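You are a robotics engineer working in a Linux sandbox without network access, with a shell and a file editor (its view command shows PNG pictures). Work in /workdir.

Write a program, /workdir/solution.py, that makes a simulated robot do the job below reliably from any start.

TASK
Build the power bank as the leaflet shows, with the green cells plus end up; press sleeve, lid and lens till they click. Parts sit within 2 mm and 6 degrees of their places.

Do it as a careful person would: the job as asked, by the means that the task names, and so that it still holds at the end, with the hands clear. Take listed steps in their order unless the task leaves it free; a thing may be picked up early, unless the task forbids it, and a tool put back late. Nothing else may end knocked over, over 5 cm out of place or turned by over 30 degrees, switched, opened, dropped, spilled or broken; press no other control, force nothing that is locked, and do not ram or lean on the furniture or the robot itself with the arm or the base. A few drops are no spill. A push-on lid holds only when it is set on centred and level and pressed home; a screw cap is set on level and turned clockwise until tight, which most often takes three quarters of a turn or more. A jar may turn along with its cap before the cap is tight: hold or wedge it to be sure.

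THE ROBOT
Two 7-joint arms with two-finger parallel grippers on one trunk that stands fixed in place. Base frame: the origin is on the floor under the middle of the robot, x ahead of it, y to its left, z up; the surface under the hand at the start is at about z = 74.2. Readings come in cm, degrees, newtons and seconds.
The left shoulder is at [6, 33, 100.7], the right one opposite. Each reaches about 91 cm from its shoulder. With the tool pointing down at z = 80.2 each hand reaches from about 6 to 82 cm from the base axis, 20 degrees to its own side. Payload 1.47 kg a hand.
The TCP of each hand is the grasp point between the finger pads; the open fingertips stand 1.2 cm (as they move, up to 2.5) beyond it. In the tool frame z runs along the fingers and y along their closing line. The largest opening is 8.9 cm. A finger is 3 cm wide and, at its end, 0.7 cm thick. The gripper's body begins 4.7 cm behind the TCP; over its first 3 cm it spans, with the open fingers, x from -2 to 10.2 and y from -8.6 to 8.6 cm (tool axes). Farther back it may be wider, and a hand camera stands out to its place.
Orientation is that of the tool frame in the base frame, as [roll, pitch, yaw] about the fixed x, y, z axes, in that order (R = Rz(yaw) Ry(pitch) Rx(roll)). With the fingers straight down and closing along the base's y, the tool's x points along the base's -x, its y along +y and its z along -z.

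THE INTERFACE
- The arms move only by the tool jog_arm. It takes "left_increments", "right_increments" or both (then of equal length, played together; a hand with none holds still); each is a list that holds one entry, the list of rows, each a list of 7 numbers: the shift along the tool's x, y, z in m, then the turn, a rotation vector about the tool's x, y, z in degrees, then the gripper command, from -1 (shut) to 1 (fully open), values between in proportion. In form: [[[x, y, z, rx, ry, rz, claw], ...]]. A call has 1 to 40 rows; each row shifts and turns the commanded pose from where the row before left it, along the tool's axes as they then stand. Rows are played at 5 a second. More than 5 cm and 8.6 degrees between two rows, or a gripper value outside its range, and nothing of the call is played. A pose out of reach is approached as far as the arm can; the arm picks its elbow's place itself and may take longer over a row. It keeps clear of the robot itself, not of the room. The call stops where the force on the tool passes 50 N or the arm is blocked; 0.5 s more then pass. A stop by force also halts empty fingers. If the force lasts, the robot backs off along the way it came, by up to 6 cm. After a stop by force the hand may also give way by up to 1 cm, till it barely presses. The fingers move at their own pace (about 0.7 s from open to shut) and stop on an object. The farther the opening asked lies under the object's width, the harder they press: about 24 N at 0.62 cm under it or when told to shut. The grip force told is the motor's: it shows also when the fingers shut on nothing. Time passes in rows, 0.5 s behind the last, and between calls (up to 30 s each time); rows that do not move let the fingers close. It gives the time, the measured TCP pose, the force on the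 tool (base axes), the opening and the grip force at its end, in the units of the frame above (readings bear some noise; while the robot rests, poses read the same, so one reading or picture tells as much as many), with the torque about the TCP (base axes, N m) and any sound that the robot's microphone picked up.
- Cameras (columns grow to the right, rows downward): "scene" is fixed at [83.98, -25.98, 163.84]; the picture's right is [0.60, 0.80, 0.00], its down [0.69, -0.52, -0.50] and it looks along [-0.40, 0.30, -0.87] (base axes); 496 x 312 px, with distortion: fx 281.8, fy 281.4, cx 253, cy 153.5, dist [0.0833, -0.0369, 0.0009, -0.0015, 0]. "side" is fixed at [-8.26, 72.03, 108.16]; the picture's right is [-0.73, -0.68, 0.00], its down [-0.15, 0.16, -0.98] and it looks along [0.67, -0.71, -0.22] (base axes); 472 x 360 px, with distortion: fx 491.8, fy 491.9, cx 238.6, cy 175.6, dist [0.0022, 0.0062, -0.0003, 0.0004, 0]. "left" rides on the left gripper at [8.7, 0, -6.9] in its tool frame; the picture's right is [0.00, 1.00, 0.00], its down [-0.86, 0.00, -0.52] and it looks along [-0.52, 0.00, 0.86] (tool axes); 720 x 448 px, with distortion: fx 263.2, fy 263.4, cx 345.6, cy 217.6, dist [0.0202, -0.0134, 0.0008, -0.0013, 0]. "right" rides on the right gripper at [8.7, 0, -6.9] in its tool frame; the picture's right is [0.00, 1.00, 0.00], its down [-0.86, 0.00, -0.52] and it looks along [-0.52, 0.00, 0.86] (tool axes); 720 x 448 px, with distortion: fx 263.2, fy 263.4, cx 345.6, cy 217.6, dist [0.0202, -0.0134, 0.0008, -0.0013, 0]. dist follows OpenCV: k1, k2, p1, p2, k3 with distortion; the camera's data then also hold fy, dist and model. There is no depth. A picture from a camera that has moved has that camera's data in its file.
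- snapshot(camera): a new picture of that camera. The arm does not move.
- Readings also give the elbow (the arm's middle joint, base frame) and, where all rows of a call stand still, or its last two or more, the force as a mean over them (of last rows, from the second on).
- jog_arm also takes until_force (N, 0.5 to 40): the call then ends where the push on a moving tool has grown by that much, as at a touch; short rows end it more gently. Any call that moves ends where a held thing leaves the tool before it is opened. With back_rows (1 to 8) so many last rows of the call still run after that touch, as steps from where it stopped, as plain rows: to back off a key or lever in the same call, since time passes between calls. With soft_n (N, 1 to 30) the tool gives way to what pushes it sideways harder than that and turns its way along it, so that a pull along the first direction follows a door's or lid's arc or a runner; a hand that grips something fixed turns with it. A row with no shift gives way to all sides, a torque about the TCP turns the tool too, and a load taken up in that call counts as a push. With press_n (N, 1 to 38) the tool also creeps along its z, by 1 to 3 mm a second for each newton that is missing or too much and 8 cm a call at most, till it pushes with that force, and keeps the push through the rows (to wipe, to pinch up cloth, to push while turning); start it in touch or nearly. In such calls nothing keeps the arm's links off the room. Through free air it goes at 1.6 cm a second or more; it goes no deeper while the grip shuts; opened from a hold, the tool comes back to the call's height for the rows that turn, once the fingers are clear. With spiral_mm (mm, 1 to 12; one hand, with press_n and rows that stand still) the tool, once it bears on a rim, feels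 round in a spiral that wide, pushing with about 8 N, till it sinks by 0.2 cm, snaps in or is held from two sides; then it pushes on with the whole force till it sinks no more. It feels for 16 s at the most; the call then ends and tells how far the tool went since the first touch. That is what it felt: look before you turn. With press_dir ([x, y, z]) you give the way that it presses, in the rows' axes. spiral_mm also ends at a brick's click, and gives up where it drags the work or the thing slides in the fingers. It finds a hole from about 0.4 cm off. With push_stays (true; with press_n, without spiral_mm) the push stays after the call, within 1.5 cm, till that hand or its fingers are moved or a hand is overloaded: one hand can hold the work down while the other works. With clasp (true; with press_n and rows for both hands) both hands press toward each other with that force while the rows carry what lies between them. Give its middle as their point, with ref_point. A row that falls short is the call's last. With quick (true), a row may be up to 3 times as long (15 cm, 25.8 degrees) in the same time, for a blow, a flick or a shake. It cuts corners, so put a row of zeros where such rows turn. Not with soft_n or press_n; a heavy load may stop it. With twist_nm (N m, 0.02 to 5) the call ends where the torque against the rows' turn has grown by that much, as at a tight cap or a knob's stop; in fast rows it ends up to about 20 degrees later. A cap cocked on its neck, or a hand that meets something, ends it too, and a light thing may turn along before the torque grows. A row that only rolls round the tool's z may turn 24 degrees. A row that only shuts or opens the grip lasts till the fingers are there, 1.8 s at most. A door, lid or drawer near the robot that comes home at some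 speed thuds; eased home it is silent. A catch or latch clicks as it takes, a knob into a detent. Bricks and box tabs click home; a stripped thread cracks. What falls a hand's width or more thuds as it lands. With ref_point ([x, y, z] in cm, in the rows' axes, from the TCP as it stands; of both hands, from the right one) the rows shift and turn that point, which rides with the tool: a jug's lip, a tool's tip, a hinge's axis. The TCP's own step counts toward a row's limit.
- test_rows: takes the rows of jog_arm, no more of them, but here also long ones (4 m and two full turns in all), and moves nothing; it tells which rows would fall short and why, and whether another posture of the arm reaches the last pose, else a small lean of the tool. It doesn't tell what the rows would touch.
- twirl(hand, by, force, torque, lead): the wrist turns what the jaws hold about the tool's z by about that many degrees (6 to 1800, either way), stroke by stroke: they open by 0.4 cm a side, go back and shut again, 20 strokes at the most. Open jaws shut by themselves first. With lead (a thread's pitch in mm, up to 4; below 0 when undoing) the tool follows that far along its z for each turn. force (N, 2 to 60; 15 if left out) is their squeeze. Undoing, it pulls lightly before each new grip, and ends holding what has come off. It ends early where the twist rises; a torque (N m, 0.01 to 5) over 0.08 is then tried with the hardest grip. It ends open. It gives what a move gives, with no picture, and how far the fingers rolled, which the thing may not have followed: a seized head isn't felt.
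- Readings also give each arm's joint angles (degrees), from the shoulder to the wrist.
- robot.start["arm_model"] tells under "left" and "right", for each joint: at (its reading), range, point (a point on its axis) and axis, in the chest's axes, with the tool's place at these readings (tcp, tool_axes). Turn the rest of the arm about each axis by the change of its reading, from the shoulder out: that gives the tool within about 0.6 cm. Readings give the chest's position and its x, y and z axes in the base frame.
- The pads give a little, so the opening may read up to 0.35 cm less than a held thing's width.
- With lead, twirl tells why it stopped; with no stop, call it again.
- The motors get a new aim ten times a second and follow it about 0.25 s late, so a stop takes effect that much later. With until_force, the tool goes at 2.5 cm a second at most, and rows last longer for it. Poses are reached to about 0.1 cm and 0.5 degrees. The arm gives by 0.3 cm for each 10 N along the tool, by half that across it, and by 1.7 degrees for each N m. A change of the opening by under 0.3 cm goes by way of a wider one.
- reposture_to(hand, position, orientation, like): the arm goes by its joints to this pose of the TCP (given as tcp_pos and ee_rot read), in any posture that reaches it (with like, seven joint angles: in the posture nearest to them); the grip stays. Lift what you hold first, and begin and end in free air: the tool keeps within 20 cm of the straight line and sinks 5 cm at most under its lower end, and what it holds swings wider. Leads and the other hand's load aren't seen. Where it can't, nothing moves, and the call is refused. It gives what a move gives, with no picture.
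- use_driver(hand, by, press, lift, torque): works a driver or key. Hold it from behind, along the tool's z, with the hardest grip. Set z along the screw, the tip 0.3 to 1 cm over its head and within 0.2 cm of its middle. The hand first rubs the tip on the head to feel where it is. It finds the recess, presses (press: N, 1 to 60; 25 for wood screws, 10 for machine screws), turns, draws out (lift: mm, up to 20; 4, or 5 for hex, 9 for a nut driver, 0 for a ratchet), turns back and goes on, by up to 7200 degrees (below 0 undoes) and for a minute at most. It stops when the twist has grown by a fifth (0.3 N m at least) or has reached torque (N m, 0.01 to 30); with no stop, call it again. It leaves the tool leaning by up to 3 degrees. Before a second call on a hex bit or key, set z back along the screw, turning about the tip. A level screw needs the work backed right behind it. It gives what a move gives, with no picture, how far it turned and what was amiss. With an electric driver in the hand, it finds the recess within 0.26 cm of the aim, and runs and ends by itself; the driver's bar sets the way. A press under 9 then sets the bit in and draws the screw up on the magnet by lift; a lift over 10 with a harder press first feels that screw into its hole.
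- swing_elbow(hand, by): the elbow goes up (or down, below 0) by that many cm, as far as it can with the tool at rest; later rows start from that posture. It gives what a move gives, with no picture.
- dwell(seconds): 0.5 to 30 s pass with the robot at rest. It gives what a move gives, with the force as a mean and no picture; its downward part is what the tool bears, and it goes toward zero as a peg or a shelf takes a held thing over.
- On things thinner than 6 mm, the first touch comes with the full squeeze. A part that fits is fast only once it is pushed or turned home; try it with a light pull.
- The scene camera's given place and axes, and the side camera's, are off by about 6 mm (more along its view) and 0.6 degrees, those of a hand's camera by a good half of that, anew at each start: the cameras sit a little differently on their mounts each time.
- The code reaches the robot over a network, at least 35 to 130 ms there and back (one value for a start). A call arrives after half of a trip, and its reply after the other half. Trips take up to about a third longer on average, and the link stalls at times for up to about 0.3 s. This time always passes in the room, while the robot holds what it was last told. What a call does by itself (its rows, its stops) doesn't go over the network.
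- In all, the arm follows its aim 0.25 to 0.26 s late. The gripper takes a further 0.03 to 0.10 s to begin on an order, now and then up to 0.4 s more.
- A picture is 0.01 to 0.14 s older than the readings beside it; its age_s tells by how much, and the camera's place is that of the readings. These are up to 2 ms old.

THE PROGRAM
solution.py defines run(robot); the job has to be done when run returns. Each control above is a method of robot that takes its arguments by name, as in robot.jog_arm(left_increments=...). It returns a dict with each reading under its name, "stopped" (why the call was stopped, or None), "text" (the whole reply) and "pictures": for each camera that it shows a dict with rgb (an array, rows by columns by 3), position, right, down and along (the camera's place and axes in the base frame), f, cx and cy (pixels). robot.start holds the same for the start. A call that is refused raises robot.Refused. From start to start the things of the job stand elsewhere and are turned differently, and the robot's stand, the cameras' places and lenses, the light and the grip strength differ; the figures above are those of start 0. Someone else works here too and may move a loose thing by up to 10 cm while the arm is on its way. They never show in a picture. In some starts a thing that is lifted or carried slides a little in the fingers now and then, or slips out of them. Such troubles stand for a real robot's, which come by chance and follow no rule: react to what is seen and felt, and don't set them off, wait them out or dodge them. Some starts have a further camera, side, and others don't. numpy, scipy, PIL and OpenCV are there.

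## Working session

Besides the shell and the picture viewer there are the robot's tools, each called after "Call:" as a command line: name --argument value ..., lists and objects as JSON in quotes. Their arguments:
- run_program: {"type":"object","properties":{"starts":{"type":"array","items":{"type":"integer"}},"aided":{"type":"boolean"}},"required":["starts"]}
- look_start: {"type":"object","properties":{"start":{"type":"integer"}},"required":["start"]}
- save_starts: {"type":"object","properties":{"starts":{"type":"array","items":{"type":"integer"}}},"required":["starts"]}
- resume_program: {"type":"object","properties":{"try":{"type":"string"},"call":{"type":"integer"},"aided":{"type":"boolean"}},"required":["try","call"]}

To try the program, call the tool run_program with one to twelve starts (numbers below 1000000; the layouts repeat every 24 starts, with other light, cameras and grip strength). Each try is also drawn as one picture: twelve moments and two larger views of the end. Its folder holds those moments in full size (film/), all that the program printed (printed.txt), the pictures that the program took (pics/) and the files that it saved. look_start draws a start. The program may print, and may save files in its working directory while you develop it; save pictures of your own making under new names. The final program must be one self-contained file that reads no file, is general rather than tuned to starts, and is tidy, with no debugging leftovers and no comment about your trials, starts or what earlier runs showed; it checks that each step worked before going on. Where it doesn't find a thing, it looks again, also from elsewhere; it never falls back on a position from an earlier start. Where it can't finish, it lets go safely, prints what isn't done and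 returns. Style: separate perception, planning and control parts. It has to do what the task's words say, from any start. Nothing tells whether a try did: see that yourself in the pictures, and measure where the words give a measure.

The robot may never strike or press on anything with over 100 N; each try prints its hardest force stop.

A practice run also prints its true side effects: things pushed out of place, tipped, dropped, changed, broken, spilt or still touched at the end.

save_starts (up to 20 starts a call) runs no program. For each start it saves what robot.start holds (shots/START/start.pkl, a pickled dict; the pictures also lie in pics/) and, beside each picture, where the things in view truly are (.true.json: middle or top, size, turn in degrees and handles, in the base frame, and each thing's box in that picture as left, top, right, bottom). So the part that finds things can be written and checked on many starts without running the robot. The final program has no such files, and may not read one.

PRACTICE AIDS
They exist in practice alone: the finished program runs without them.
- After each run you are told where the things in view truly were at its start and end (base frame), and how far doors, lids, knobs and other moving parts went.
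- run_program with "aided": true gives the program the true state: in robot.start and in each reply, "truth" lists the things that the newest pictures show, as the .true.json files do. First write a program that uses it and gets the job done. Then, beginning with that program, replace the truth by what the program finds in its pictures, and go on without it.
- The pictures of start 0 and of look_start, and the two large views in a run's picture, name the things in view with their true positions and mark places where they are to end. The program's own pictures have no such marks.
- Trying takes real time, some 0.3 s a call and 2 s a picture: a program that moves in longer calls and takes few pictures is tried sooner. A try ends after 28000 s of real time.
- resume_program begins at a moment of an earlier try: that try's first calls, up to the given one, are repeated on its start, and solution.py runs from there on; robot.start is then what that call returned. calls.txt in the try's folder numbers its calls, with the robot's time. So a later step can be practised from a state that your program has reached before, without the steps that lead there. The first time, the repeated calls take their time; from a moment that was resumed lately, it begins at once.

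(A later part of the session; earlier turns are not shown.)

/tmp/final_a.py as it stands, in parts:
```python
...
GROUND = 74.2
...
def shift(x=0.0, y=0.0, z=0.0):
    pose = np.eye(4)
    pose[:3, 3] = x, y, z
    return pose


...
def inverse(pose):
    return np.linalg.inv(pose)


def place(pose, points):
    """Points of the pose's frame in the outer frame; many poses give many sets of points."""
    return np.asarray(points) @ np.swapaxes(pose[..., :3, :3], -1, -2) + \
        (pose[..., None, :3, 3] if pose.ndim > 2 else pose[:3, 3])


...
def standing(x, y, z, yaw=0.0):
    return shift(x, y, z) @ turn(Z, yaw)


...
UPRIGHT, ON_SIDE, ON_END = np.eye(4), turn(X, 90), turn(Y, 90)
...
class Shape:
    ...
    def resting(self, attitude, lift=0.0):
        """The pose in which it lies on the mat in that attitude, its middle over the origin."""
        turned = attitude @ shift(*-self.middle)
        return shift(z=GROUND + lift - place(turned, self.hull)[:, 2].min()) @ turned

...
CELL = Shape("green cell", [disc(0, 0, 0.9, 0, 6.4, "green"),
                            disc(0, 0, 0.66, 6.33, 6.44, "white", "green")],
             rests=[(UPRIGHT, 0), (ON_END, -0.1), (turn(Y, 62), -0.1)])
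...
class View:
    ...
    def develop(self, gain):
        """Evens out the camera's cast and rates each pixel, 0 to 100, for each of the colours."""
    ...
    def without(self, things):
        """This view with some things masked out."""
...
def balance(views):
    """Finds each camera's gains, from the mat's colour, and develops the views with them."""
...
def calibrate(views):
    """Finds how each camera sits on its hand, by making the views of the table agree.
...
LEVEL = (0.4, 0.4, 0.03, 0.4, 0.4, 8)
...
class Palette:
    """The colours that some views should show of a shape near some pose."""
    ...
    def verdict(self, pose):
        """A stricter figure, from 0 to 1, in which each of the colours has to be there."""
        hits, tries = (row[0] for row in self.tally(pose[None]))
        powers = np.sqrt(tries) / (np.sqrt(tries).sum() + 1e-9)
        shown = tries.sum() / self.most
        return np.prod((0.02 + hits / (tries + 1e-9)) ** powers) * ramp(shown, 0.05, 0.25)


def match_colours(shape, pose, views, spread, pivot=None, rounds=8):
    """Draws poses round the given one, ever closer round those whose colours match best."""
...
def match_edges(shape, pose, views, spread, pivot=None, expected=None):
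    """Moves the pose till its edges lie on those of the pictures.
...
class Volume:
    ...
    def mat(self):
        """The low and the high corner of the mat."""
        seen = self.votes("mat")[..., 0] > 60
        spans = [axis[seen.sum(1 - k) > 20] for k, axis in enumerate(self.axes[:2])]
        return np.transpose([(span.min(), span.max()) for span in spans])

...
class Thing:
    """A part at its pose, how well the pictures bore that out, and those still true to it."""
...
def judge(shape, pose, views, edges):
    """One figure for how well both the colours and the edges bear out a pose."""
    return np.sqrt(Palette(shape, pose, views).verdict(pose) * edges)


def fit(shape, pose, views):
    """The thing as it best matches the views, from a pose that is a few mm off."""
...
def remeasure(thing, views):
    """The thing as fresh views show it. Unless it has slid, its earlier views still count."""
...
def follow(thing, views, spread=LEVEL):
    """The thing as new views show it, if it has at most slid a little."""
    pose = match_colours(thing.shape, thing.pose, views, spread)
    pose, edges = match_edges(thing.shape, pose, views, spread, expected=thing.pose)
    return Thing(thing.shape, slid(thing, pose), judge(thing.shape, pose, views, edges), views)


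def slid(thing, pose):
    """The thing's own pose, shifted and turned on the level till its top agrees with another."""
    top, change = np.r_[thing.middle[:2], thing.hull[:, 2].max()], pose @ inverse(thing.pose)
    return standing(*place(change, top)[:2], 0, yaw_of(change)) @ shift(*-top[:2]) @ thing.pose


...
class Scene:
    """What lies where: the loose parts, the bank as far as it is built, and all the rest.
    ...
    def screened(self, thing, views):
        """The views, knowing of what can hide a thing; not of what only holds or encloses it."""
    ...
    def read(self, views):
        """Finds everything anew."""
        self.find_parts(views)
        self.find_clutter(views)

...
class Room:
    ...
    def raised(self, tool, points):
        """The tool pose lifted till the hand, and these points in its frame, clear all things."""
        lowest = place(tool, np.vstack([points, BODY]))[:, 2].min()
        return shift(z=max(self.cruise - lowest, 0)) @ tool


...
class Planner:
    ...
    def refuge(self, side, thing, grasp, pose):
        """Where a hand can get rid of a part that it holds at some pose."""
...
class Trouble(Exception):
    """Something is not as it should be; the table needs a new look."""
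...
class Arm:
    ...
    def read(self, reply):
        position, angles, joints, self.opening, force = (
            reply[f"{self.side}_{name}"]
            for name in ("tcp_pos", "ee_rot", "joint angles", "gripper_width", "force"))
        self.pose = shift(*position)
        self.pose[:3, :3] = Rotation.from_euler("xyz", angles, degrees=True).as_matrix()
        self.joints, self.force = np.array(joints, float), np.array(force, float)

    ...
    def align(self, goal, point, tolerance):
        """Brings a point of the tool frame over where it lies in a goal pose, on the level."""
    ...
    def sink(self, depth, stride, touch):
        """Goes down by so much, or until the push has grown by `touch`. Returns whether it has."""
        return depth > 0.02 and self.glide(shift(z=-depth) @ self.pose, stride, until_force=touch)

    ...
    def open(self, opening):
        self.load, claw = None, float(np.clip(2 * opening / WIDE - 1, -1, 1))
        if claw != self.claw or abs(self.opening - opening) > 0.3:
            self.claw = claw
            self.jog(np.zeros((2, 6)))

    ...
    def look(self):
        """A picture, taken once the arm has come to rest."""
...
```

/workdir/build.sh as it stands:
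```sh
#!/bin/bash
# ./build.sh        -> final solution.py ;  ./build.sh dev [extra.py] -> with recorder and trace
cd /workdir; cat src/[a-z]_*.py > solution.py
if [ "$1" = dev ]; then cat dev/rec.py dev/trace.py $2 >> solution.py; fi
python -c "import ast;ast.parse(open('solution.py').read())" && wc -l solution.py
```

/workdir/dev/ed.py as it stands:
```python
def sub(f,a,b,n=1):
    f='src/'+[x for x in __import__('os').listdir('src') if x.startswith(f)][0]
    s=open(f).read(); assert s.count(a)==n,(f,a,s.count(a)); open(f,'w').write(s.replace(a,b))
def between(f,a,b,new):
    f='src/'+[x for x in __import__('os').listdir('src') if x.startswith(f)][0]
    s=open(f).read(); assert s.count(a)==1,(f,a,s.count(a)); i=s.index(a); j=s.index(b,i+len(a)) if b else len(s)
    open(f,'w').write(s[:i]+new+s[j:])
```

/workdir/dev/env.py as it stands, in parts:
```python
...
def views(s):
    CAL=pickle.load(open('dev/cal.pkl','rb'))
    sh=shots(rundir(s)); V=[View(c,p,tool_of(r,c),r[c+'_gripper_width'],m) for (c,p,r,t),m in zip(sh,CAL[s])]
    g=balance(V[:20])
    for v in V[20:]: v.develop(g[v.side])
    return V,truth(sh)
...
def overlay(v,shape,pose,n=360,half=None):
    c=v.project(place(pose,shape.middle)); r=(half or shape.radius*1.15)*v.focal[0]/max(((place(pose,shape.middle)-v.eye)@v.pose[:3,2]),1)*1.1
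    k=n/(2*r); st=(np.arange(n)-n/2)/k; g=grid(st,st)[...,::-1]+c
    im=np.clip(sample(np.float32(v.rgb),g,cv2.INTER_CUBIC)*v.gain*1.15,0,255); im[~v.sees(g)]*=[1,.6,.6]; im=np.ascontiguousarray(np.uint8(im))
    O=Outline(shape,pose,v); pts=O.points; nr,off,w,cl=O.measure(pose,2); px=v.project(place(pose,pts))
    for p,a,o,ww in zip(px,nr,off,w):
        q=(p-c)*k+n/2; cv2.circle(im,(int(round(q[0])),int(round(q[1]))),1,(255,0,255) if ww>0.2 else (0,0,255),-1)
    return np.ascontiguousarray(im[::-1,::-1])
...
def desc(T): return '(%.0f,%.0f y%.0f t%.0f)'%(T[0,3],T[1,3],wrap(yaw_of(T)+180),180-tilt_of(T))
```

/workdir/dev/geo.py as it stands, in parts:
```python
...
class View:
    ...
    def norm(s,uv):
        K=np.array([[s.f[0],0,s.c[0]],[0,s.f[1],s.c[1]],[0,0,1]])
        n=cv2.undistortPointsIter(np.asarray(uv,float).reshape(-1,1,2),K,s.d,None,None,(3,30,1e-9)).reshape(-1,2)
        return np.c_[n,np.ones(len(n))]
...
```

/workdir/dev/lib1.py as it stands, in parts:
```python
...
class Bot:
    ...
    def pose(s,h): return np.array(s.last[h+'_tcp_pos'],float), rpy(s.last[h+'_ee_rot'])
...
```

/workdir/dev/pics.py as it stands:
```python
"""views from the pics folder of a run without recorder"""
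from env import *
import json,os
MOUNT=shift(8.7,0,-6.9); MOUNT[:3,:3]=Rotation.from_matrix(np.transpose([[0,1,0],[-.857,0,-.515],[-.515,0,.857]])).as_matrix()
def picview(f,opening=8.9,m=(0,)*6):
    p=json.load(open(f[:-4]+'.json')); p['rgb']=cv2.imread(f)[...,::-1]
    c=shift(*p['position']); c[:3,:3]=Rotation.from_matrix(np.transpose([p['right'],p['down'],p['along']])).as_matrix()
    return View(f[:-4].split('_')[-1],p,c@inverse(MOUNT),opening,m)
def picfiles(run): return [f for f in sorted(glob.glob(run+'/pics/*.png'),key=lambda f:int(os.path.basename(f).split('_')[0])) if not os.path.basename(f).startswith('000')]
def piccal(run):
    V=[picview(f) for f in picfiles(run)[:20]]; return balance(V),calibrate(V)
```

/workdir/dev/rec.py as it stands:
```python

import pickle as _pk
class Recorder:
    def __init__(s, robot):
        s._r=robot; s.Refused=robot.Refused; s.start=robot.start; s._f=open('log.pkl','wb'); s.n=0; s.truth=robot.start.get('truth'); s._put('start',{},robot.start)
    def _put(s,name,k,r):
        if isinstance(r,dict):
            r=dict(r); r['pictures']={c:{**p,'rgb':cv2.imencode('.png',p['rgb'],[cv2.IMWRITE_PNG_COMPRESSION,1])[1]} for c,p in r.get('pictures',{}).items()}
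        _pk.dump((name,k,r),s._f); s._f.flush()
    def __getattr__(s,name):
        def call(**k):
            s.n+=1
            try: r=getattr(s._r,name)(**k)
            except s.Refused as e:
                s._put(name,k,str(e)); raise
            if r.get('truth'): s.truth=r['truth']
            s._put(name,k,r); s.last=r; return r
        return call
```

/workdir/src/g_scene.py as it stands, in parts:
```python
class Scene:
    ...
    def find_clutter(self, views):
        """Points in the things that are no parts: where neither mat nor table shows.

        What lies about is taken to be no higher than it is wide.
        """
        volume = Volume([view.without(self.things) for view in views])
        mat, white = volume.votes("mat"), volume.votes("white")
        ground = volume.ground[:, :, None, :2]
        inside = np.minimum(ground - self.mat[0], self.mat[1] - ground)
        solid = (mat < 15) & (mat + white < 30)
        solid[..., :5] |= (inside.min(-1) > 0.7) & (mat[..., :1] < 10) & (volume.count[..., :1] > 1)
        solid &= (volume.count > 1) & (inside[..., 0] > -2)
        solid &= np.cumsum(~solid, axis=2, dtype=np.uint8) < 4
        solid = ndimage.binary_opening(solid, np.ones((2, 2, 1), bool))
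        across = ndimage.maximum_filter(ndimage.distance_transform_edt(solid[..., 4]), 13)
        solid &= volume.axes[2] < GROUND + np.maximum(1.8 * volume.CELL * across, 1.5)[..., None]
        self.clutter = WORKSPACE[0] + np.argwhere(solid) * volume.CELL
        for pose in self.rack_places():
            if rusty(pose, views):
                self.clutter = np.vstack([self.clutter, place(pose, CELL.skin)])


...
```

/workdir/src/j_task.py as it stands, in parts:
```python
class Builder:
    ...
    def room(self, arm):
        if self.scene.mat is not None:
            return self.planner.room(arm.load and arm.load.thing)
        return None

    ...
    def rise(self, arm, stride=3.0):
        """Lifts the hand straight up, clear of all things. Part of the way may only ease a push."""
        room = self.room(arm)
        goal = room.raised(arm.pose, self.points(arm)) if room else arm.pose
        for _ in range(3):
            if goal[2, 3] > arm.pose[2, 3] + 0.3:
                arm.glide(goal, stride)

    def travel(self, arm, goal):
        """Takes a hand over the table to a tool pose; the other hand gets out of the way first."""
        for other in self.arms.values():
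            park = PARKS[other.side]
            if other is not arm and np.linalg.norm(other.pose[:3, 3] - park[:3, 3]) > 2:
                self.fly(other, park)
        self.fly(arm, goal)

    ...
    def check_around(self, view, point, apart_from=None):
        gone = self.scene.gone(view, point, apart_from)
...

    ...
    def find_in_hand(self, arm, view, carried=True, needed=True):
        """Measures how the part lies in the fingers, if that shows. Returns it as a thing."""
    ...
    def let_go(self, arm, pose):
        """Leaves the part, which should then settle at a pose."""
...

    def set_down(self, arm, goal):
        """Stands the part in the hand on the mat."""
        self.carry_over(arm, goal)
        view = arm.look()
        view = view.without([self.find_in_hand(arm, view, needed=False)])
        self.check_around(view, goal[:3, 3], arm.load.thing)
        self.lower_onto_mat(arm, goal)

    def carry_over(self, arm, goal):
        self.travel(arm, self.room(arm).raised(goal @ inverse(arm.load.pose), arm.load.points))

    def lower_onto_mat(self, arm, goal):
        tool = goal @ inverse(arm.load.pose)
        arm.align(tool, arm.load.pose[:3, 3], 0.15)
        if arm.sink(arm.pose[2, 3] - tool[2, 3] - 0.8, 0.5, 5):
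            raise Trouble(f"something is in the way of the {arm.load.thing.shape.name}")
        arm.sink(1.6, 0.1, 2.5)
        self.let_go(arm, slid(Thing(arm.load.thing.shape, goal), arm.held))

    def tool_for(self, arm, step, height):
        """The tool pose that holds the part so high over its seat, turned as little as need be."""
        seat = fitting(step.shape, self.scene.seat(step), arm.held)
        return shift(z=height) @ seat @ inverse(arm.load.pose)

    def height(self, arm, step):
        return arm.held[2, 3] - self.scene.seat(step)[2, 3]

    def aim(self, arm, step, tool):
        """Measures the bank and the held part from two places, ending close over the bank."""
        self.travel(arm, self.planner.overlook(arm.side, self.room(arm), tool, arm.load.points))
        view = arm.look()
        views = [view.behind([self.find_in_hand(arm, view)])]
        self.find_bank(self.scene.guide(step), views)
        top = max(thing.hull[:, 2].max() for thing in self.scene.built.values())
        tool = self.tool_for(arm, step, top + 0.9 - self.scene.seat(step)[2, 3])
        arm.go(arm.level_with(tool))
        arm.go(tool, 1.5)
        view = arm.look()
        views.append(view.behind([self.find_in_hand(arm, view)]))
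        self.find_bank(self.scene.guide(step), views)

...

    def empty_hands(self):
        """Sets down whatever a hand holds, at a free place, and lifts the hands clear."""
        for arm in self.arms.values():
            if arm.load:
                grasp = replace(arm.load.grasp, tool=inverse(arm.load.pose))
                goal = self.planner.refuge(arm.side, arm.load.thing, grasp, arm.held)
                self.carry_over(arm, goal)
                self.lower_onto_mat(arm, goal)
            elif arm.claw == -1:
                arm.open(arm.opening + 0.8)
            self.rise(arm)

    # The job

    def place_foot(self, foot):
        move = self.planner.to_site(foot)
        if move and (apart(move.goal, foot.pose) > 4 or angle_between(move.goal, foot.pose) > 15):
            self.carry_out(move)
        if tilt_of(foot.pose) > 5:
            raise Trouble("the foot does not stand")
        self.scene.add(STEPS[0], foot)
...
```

View /workdir/dev/m.png

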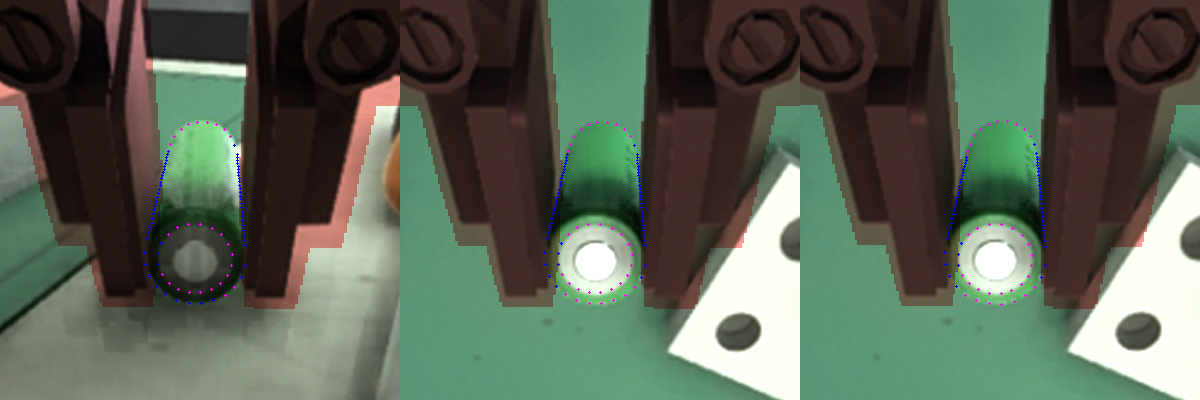

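```bash
cd /workdir && python - <<'E'
import sys; sys.path.insert(0,'dev')
from pics import *
run='runs/036_start51'; F=picfiles(run); print([os.path.basename(f)[:5] for f in F[18:28]], len(F))
V=[picview(f) for f in F[:20]]; g,m=balance(V),calibrate(V)
S=Scene(); S.read(V)
def show(t,tag): print(tag,'q%.2f'%t.quality,t.middle,t.pose[:3,2],t.plain)
pick=lambda:min(S.loose,key=lambda t:np.linalg.norm(t.middle-[61.6,40.1,75]))
show(pick(),'survey'); print([(t.shape.name,t.middle) for t in S.doubtful])
def mk(f,o): s=f[:-4].split('_')[-1]; v=picview(f,o,m[s]); v.develop(g[s]); return v
n=20
while desc(mk(F[n],8.9).tool)[-4:]!=' t0)': n+=1
print(n)
if n>20: V+=[mk(f,8.9) for f in F[20:n]]; S.read(V); show(pick(),'close')
t=pick(); W=[mk(F[-5],8.9),mk(F[-4],3.1),mk(F[-3],3.1)]
ims=[overlay(v,CELL,t.pose,300,5) for v in t.views[:4]]
for k in (2,3):
    vs=S.screened(t,W[:k]); s=remeasure(t,vs); show(s,'rem'); l=follow(s,vs[-1:]); show(l,' last'); t.pose=s.pose
ims+=[overlay(v,CELL,t.pose,300,5) for v in W]+[ims[0]*0]
cv2.imwrite('dev/m.png',np.vstack([np.hstack(ims[:4]),np.hstack(ims[4:])])[...,::-1])
E
```

```text
['070_l', '074_l', '078_l', '082_l', '085_l', '089_l', '094_l', '098_l', '103_l', '108_l'] 78
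survey q0.95 [61.58 40.18 74.89] [ 0.94  0.35 -0.  ] False
[('green cell', array([61.58, 40.18, 74.89]))]
24
close q0.90 [61.58 40.14 74.91] [0.94 0.34 0.  ] False
rem q0.68 [62.42 40.37 74.91] [0.94 0.35 0.  ] False
 last q0.71 [62.63 40.45 74.91] [0.94 0.35 0.  ] False
rem q0.63 [63.19 40.66 74.91] [0.94 0.35 0.  ] False
 last q0.50 [63.34 40.68 74.91] [0.92 0.4  0.  ] False
```

View /workdir/dev/m.png

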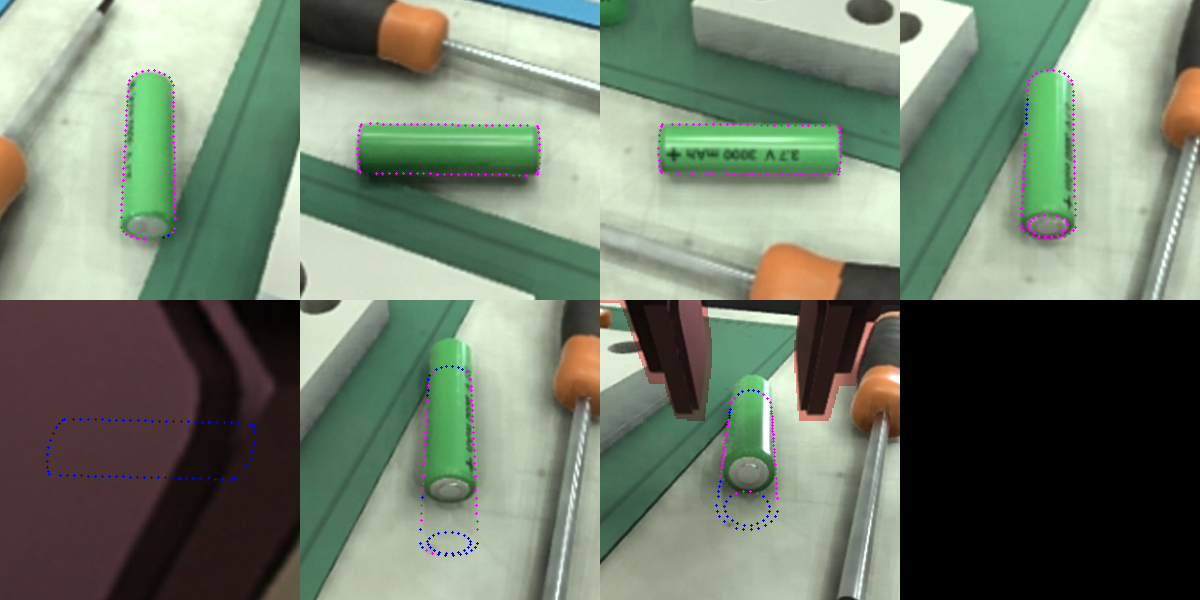

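```bash
cd /workdir && python - <<'E'
import sys; sys.path.insert(0,'dev')
from ed import *
between('f','def follow(','def slid(','''def follow(thing, views, spread=LEVEL):
    """The thing as new views show it, if it has at most slid a little."""
    fits = []
    for start in (thing.pose, match_colours(thing.shape, thing.pose, views, spread)):
        pose, edges = match_edges(thing.shape, start, views, spread, expected=thing.pose)
        fits.append(Thing(thing.shape, slid(thing, pose), judge(thing.shape, pose, views, edges),
                          views))
    return max(fits, key=lambda found: found.quality)


''')
E
cat > dev/t_51.py <<'E'
from pics import *
run='runs/036_start51'; F=picfiles(run); g,m=piccal(run)
def mk(f,o): s=f[:-4].split('_')[-1]; v=picview(f,o,m[s]); v.develop(g[s]); return v
def show(t,tag): print(tag,'q%.2f'%t.quality,t.middle,t.pose[:3,2])
t=fit(CELL,standing(61.6,40.1,-.2,20)@CELL.resting(ON_END),[mk(f,8.9) for f in F[20:24]]); show(t,'fit')
W=[mk(F[-4],3.1),mk(F[-3],3.1)]
for k in (1,2):
    for d in (0,.8,1.6):
        p=t.pose@shift(z=d); p2,e=match_edges(CELL,p,W[:k],LEVEL); print('  ',k,d,'edges %.2f'%e,'colours %.2f'%Palette(CELL,p2,W[:k]).verdict(p2),place(p2,CELL.middle))
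    s=remeasure(t,W[:k]); show(s,'rem'); l=follow(s,W[k-1:k]); show(l,' last'); t.pose=s.pose
E
python dev/t_51.py
```

```text
fit q0.90 [61.58 40.11 74.9 ] [0.94 0.34 0.  ]
   1 0 edges 0.87 colours 0.78 [61.58 40.08 74.9 ]
   1 0.8 edges 0.57 colours 0.82 [62.34 40.35 74.9 ]
   1 1.6 edges 0.55 colours 0.88 [63.19 40.66 74.9 ]
rem q0.89 [61.59 40.11 74.91] [0.94 0.34 0.  ]
 last q0.82 [61.59 40.08 74.91] [0.94 0.35 0.  ]
   2 0 edges 0.85 colours 0.70 [61.57 40.08 74.92]
   2 0.8 edges 0.52 colours 0.60 [62.34 40.35 74.9 ]
   2 1.6 edges 0.49 colours 0.76 [63.19 40.66 74.9 ]
rem q0.85 [61.58 40.1  74.92] [0.94 0.34 0.  ]
 last q0.79 [61.55 40.09 74.92] [0.94 0.34 0.  ]
```

```bash
cd /workdir && python - <<'E'
import sys; sys.path.insert(0,'dev')
from ed import *
between('f','def follow(','def slid(','''def follow(thing, views, spread=LEVEL):
    """The thing as new views show it, if it has at most slid a little.

    A background in one of its own colours can draw the match of colours away, so the edges
    are also matched from where the thing was.
    """
    def matched_from(start):
        pose, edges = match_edges(thing.shape, start, views, spread, expected=thing.pose)
        return Thing(thing.shape, slid(thing, pose), judge(thing.shape, pose, views, edges), views)

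    stayed = matched_from(thing.pose)
    moved = matched_from(match_colours(thing.shape, thing.pose, views, spread))
    return stayed if stayed.quality > moved.quality + 0.02 else moved


''')
between('j','    def set_down(self','    def tool_for(','''    def set_down(self, arm, goal):
        """Stands the part in the hand on the mat."""
        thing = arm.load.thing
        self.carry_over(arm, goal)
        view = arm.look()
        view = view.without([self.find_in_hand(arm, view, needed=False)])
        self.check_around(view, goal[:3, 3], thing)
        if self.lower_towards(arm, goal):
            self.scene.add_clutter(place(goal, thing.shape.cloud))
            raise Trouble(f"something is in the way of the {thing.shape.name}")
        self.land(arm, goal)

    def put_away(self, arm):
        """Sets the part in a hand down at a free place; failing that, right under the hand."""
        load = arm.load
        grasp = replace(load.grasp, tool=inverse(load.pose))
        goal = self.planner.refuge(arm.side, load.thing, grasp, arm.held)
        try:
            self.carry_over(arm, goal)
        except Trouble:
            if not arm.load:
                raise
            goal = shift(z=GROUND - place(arm.held, load.thing.shape.hull)[:, 2].min()) @ arm.held
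        self.lower_towards(arm, goal)
        self.land(arm, goal)

    def carry_over(self, arm, goal):
        self.travel(arm, self.room(arm).raised(goal @ inverse(arm.load.pose), arm.load.points))

    def lower_towards(self, arm, goal):
        """Lowers the part in the hand to just over a pose. Returns whether it met anything."""
        tool = goal @ inverse(arm.load.pose)
        arm.align(tool, arm.load.pose[:3, 3], 0.15)
        return arm.sink(arm.pose[2, 3] - tool[2, 3] - 0.8, 0.5, 5)

    def land(self, arm, goal):
        """Eases the part down till it bears, and leaves it there."""
        arm.sink(1.6, 0.1, 2.5)
        self.let_go(arm, slid(Thing(arm.load.thing.shape, goal), arm.held))

''')
between('j','    def empty_hands(self','    # The job','''    def empty_hands(self):
        """Sets down whatever a hand holds, and lifts the hands clear."""
        for arm in self.arms.values():
            if arm.load:
                self.put_away(arm)
            elif arm.claw == -1:
                arm.open(arm.opening + 0.8)
            self.rise(arm)

''')
sub('g','''                self.clutter = np.vstack([self.clutter, place(pose, CELL.skin)])
''','''                self.add_clutter(place(pose, CELL.skin))

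    def add_clutter(self, points):
        self.clutter = np.vstack([self.clutter, points])
''')
E
awk 'length>100{print FILENAME": "FNR}' src/*.py; python dev/t_51.py | grep -v edges; ./build.sh dev
```

```text
fit q0.90 [61.58 40.11 74.9 ] [0.94 0.34 0.  ]
rem q0.89 [61.59 40.11 74.91] [0.94 0.34 0.  ]
 last q0.82 [61.59 40.08 74.91] [0.94 0.35 0.  ]
rem q0.85 [61.58 40.1  74.92] [0.94 0.34 0.  ]
 last q0.79 [61.55 40.09 74.92] [0.94 0.34 0.  ]
2539 solution.py
```

Call:
run_program --starts '[51,53,50]' --aided true

```text
start 51: the program ran to its end; ended at 1093 s after 643 calls; force stops 0; side effects: none; picture: runs/037_start51/film.png
truly, at the start (base frame, cm): power bank foot middle [63.4, 8.5, 76.0], turned -164.0 degrees; green cell middle [61.6, 40.1, 74.9], turned 110.0 degrees; green cell middle [50.8, 29.5, 77.4], turned 143.0 degrees; green cell middle [63.4, -9.4, 77.4], turned 102.0 degrees; green cell middle [70.7, 34.5, 77.4], turned -23.0 degrees; green cell middle [78.1, 14.5, 77.4], turned -124.0 degrees; green cell middle [75.3, -5.0, 77.4], turned -71.0 degrees; yellow contact cap middle [49.2, 3.0, 74.9], turned -58.0 degrees; green charger board middle [49.1, 15.3, 74.8], turned 143.0 degrees; blue sleeve middle [67.4, -3.1, 78.0], turned 2.0 degrees; white top lid middle [75.2, -12.1, 74.7], turned -78.0 degrees; orange torch lens middle [51.1, 23.4, 74.9], turned 14.0 degrees; parts stand middle [53.5, -20.0, 74.8], turned -90.0 degrees; rusty cell middle [59.1, 23.1, 77.9], turned -90.0 degrees; cell rack middle [61.5, 25.5, 75.3], turned -90.0 degrees; rusty cell middle [63.9, 27.9, 77.9], turned -90.0 degrees
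truly, at the end (base frame, cm): power bank foot middle [54.5, -7.3, 76.0], turned -90.0 degrees; green cell middle [53.4, -9.5, 78.2], turned 124.0 degrees; green cell middle [55.5, -7.3, 78.2], turned -75.0 degrees; green cell middle [55.6, -5.1, 78.2], turned 167.0 degrees; green cell middle [55.6, -9.4, 78.2], turned 102.0 degrees; green cell middle [53.3, -7.3, 78.2], turned -170.0 degrees; green cell middle [53.3, -5.1, 78.2], turned -23.0 degrees; yellow contact cap middle [54.5, -7.3, 81.4], turned 90.0 degrees; green charger board middle [54.5, -7.3, 82.4], turned -90.0 degrees; blue sleeve middle [54.5, -7.3, 78.9], turned -90.0 degrees; white top lid middle [54.5, -7.3, 82.9], turned -90.0 degrees; orange torch lens middle [55.3, -7.3, 83.6], turned 174.0 degrees; cross screwdriver middle [59.5, 45.0, 75.5], turned 1.0 degrees; rusty cell middle [59.1, 23.1, 77.9], turned -90.0 degrees; parts stand middle [53.5, -20.0, 74.8], turned -90.0 degrees; rusty cell middle [63.9, 27.9, 77.9], turned -90.0 degrees
Looking again, as the foot does not show where it should be.
The power bank is built.

start 53: the program ran to its end; ended at 1141 s after 725 calls; force stops 0; side effects: none; picture: runs/037_start53/film.png
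truly, at the start (base frame, cm): power bank foot middle [52.4, -2.4, 76.0], turned 166.0 degrees; green cell middle [44.8, 30.5, 77.4], turned -12.0 degrees; green cell middle [55.3, 7.4, 77.4], turned 170.0 degrees; green cell middle [61.8, -1.1, 77.4], turned -131.0 degrees; green cell middle [72.0, 29.4, 77.4], turned -126.0 degrees; green cell middle [71.5, 14.8, 75.1], turned 93.0 degrees; green cell middle [64.2, -13.3, 77.4], turned 54.0 degrees; yellow contact cap middle [70.7, -27.2, 74.9], turned 56.0 degrees; green charger board middle [56.4, -12.4, 75.1], turned 145.0 degrees; blue sleeve middle [73.1, 5.6, 78.0], turned -153.0 degrees; white top lid middle [46.8, -29.5, 74.7], turned -175.0 degrees; orange torch lens middle [61.4, 3.1, 74.9], turned 82.0 degrees; rusty cell middle [59.6, 19.1, 77.9], turned -84.0 degrees; parts stand middle [54.7, -18.0, 74.8], turned -116.0 degrees; rusty cell middle [63.9, 24.4, 77.9], turned -84.0 degrees; cell rack middle [61.7, 21.7, 75.3], turned -84.0 degrees
truly, at the end (base frame, cm): power bank foot middle [47.9, -1.0, 76.0], turned -93.0 degrees; green cell middle [47.0, 1.3, 78.2], turned 132.0 degrees; green cell middle [49.2, 1.2, 78.2], turned -48.0 degrees; green cell middle [49.0, -1.0, 78.2], turned 42.0 degrees; green cell middle [46.8, -0.9, 78.2], turned 72.0 degrees; green cell middle [46.7, -3.1, 78.2], turned -48.0 degrees; green cell middle [48.9, -3.2, 78.2], turned -138.0 degrees; yellow contact cap middle [47.9, -1.0, 81.4], turned -93.0 degrees; green charger board middle [47.9, -1.0, 82.4], turned -93.0 degrees; blue sleeve middle [47.9, -1.0, 78.9], turned -93.0 degrees; white top lid middle [47.9, -1.0, 82.9], turned -93.0 degrees; orange torch lens middle [48.7, -1.0, 83.6], turned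 -104.0 degrees; cross screwdriver middle [59.5, 40.0, 75.5], turned 0.0 degrees; blue face plate middle [59.5, 52.0, 74.6], turned 0.0 degrees; parts stand middle [54.7, -18.0, 74.8], turned -116.0 degrees; rusty cell middle [59.6, 19.1, 77.9], turned -84.0 degrees
Looking again, as the board does not go into its place.
The power bank is built.

start 50: the program ran to its end; ended at 834 s after 529 calls; force stops 0; side effects: none; picture: runs/037_start50/film.png
truly, at the start (base frame, cm): power bank foot middle [43.5, -0.6, 76.0], turned 95.0 degrees; green cell middle [41.3, 16.5, 77.4], turned -54.0 degrees; green cell middle [48.9, 18.8, 77.9], turned -86.0 degrees; green cell middle [48.8, -21.5, 77.4], turned 109.0 degrees; green cell middle [75.6, 16.1, 74.9], turned 102.0 degrees; green cell middle [59.6, 18.0, 77.4], turned 179.0 degrees; green cell middle [68.1, -6.3, 77.4], turned -88.0 degrees; yellow contact cap middle [37.9, -16.7, 74.9], turned -100.0 degrees; green charger board middle [61.3, -15.3, 74.8], turned 71.0 degrees; blue sleeve middle [58.2, -0.2, 78.0], turned 46.0 degrees; white top lid middle [35.3, -28.7, 74.7], turned 78.0 degrees; orange torch lens middle [64.3, -32.2, 74.9], turned -63.0 degrees; rusty cell middle [49.2, 14.0, 77.9], turned -86.0 degrees; rusty cell middle [53.7, 19.1, 77.9], turned -86.0 degrees; cell rack middle [51.4, 16.6, 75.3], turned -86.0 degrees; cross screwdriver middle [49.5, 35.0, 75.5], turned 0.0 degrees
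truly, at the end (base frame, cm): power bank foot middle [44.4, -3.2, 76.0], turned -81.0 degrees; green cell middle [45.5, -3.0, 78.2], turned 87.0 degrees; green cell middle [45.8, -5.2, 78.2], turned 142.0 degrees; green cell middle [45.2, -0.8, 78.2], turned -88.0 degrees; green cell middle [43.7, -5.5, 78.2], turned -74.0 degrees; green cell middle [43.3, -3.3, 78.2], turned -31.0 degrees; green cell middle [43.0, -1.1, 78.2], turned 79.0 degrees; yellow contact cap middle [44.4, -3.2, 81.4], turned 99.0 degrees; green charger board middle [44.4, -3.2, 82.4], turned -81.0 degrees; blue sleeve middle [44.4, -3.2, 78.9], turned -81.0 degrees; white top lid middle [44.4, -3.2, 82.9], turned -81.0 degrees; orange torch lens middle [45.2, -3.1, 83.6], turned 118.0 degrees; cross screwdriver middle [49.5, 35.0, 75.5], turned 0.0 degrees; parts stand middle [43.5, -30.0, 74.8], turned -90.0 degrees; blue face plate middle [49.5, 47.0, 74.6], turned 0.0 degrees; rusty cell middle [53.7, 19.1, 77.9], turned -86.0 degrees
The power bank is built.
```

```bash
cd /workdir; awk '/MOVE board/{p=1} /MOVE sleeve/{p=0} p' runs/037_start53/trace.txt | grep -vE "remeasure" | sed -E 's/ cpu.*//' | cut -c1-150 | head -75
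```

```text
#408 MOVE board right (57.0,-11.5,77.6 y144 t0) > (47.0,-1.0,85.1 y-93 t0) c0.0 o1.6
#414   sink 8.51 went 8.55 lat [ 0.02 -0.02] F [-1.1  0.6 -0.2]  
#419   align miss [-0.06 -0.06] ang 0.13
#420   sink 1.40 went 1.24 lat [-0.06 -0.01] F [ 0.4 -0.1  1.3]  
#421   shut 0.71
#423   inhand0 q0.52 d [-0.11  0.14 -0.01] [-0.1  -0.    0.05] err[-0.24 -0.05 -0.19] y0.1 t0.7/6
#427   inhand q0.71 d [ 0.01  0.1  -0.3 ] [-0.1   0.02 -0.  ] err[ 0.02 -0.14  0.17] y-0.2 t0.0/6
#427   follow cap q0.98 d [ 0.    0.01 -0.  ] -0.1 err[ 0.04 -0.08 -0.05] y-0.3 t0.0/0
#431   inhand q0.72 d [0.01 0.1  0.02] [-0.09 -0.01  0.01] err[ 0.09 -0.15  0.08] y-0.2 t0.0/6
#431   follow cap q0.98 d [-0.  0.  0.] 0.0 err[ 0.04 -0.08 -0.05] y-0.3 t0.0/0
#432   sink 0.61 went 0.62 lat [-0.02  0.13] F [-0.3 -0.4 -0.4]  
#435   align miss [-0.07 -0.04] ang 0.17
#436   sink 0.82 went 0.12 lat [0.03 0.03] F [-1.  -0.4  1. ] STOP 
#438   inhand q0.71 d [0.01 0.1  0.04] [-0.09 -0.03  0.02] err[ 0.04 -0.1   0.08] y-0.2 t0.2/5
#438   ENTER False h 0.26
#443   inhand q0.71 d [ 0.01  0.1  -0.04] [-0.09  0.    0.01] err[ 0.1  -0.1   0.06] y-0.2 t0.1/5
#443   follow cap q0.97 d [0.02 0.12 0.  ] -0.1 err[ 0.06 -0.06 -0.05] y-0.5 t0.0/0
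#447   inhand q0.70 d [0.   0.08 0.  ] [-0.08 -0.02  0.02] err[ 0.04 -0.12  0.09] y0.3 t0.3/5
#447   follow cap q0.96 d [-0. -0. -0.] 0.1 err[ 0.06 -0.07 -0.05] y-0.4 t0.0/0
#450   sink 0.67 went 0.63 lat [-0.02 -0.13] F [ 0.1 -0.1 -1.1]  
#453   align miss [-0.01  0.06] ang 0.36
#454   sink 0.97 went 0.28 lat [ 0.03 -0.05] F [ 0.1 -0.3  0.9] STOP 
#456   inhand q0.71 d [ 0.    0.09 -0.01] [-0.08 -0.01  0.04] err[ 0.02 -0.07  0.12] y0.3 t0.2/5
#456   ENTER False h 0.30
#461   inhand q0.67 d [ 0.01  0.09 -0.08] [-0.08  0.01  0.  ] err[ 0.07 -0.07  0.2 ] y-0.2 t0.2/5
#461   follow cap q0.98 d [ 0.01 -0.08 -0.  ] 0.2 err[ 0.07 -0.05 -0.05] y-0.2 t0.0/0
#465   inhand q0.74 d [0.   0.08 0.09] [-0.08 -0.02  0.03] err[ 0.09 -0.08  0.08] y-0.2 t0.2/5
#465   follow cap q0.98 d [-0.    0.01  0.  ] 0.0 err[ 0.07 -0.04 -0.05] y-0.1 t0.0/0
#466   sink 0.51 went 0.62 lat [-0.    0.04] F [ 0.6 -0.3 -0.1]  
#469   align miss [0.08 0.01] ang 0.25
#470   sink 0.85 went 0.19 lat [0.03 0.03] F [ 0.7 -0.5  1. ] STOP 
#472   inhand q0.74 d [ 0.    0.09 -0.01] [-0.1  -0.03  0.05] err[ 0.04 -0.11  0.1 ] y-0.2 t0.3/5
#472   ENTER False h 0.28
#477   inhand q0.72 d [0.   0.08 0.02] [-0.08  0.    0.03] err[ 0.04 -0.09  0.11] y-0.2 t0.1/5
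#477   follow cap q0.97 d [-0.09  0.02 -0.  ] -0.1 err[-0.02 -0.02 -0.05] y-0.2 t0.0/0
#481   inhand q0.73 d [ 0.    0.07 -0.04] [-0.08 -0.02  0.05] err[ 0.09 -0.06  0.11] y-0.3 t0.3/5
#481   follow cap q0.97 d [-0.   -0.01 -0.  ] 0.0 err[-0.02 -0.03 -0.05] y-0.2 t0.0/0
#483   sink 0.61 went 0.48 lat [-0.12 -0.05] F [-0.4  0.3  0.5]  
#486   align miss [-0.05 -0.02] ang 0.28
#487   sink 1.09 went 0.35 lat [ 0.13 -0.02] F [-0.2  0.1  0.3] STOP 
#489   inhand q0.72 d [0.   0.08 0.04] [-0.09 -0.04  0.05] err[ 0.08 -0.03  0.13] y-0.3 t0.3/5
#489   ENTER False h 0.31
#491 TROUBLE the board does not go into its place
#493   sink 10.01 went 10.08 lat [-0.1  -0.01] F [-0.5 -1.4 -0.1]  
#494   sink 1.60 went 0.43 lat [-0.01 -0.01] F [ 0.  -0.3  0. ] STOP 
#558 READ 20 missing [] built 8 doubt [] eeve0.95 lid0.87 lens0.93 oard0.72
#558 MOVE board right (58.4,-6.2,77.6 y87 t0) > (47.0,-1.0,85.2 y87 t0) c0.0 o1.6
#564   sink 8.58 went 8.69 lat [0.05 0.05] F [-0.2 -0.4  0.3]  
#567   align miss [ 0.02 -0.02] ang 0.33
#568   sink 1.34 went 1.37 lat [-0.11 -0.02] F [0.3 0.  0.4]  
#569   shut 0.75
#571   inhand0 q0.67 d [-0.02  0.01 -0.  ] [-0.01 -0.01  0.  ] err[ 0.05 -0.08 -0.08] y0.1 t0.0/0
#575   inhand q0.78 d [-0.01  0.02 -0.02] [-0.04 -0.02  0.  ] err[-0.04 -0.08 -0.03] y-0.0 t0.1/0
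#575   follow cap q1.00 d [0. 0. 0.] -0.3 err[ 0.02 -0.17 -0.04] y-0.4 t0.3/0
#579   inhand q0.78 d [-0.01  0.03  0.  ] [-0.04 -0.01 -0.02] err[-0.03 -0.12 -0.  ] y-0.4 t0.5/0
#579   follow cap q0.97 d [-0.    0.01  0.  ] -0.0 err[ 0.02 -0.16 -0.04] y-0.4 t0.3/0
#581   sink 0.41 went 0.33 lat [0.01 0.02] F [-1.4 -0.3  0.2]  
#584   align miss [0.09 0.08] ang 0.29
#585   sink 1.02 went 0.61 lat [0.08 0.02] F [ 0.7 -0.3  0.8] STOP 
#585   ENTER True h 0.01
#593   SITS board q0.78 [ 0.04 -0.02  0.09] err[ 0.   -0.1   0.13] y-0.4 t0.1/0
```

```bash
cd /workdir && cat build.sh && ./build.sh && wc -l solution.py && awk 'length>100' solution.py | wc -l && python -c "import ast;ast.parse(open('solution.py').read())" && ls && ls dev && ls -d */ | head -50
```

```text
#!/bin/bash
# ./build.sh        -> final solution.py ;  ./build.sh dev [extra.py] -> with recorder and trace
cd /workdir; cat src/[a-z]_*.py > solution.py
if [ "$1" = dev ]; then cat dev/rec.py dev/trace.py $2 >> solution.py; fi
python -c "import ast;ast.parse(open('solution.py').read())" && wc -l solution.py
2473 solution.py
2473 solution.py
0
build.sh
dev
pics
runs
shots
solution.py
src
start0
ba.py
ba2.py
c.py
cal.pkl
collect.py
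cols.pkl
drops.py
ed.py
env.py
f.sh
f_board.png
f_cap.png
f_foot.png
f_lens.png
f_lid.png
final.py
geo.py
gmeas.py
heard.py
kin0.py
kin1.py
laya.png
layb.png
lib0.py
lib1.py
logs.py
m.png
m2.png
m3.png
mkcal.py
mont.py
near.py
orth.py
par.sh
pics.py
plus.py
q.py
rec.py
rep.py
scenea.pkl
sceneb.pkl
show.py
slips.py
sum.sh
summ.py
summ.txt
t.sh
t1.py
t_51.py
t_avg.py
t_btn.py
t_cal.py
t_clut.py
t_col.py
t_crop.py
t_crop2.py
t_dim.py
t_dim2.py
t_fall.py
t_find.py
t_flip.py
t_gr.py
t_hand.py
t_hand2.py
t_hint.py
t_hole.py
t_lay.py
t_leaf.py
t_leaf2.py
t_m.py
t_mem.py
t_odd.py
t_plan.py
t_pol.py
t_right.py
t_right2.py
t_scene.py
t_seed.py
t_slide.py
t_vol.py
t_x.py
trace.py
truth.pkl
txt.py
v.py
x.png
x_drop.py
x_flip.py
x_lens.py
x_press.py
x_press2.py
x_tumble.py
dev/
pics/
runs/
shots/
src/
start0/
```

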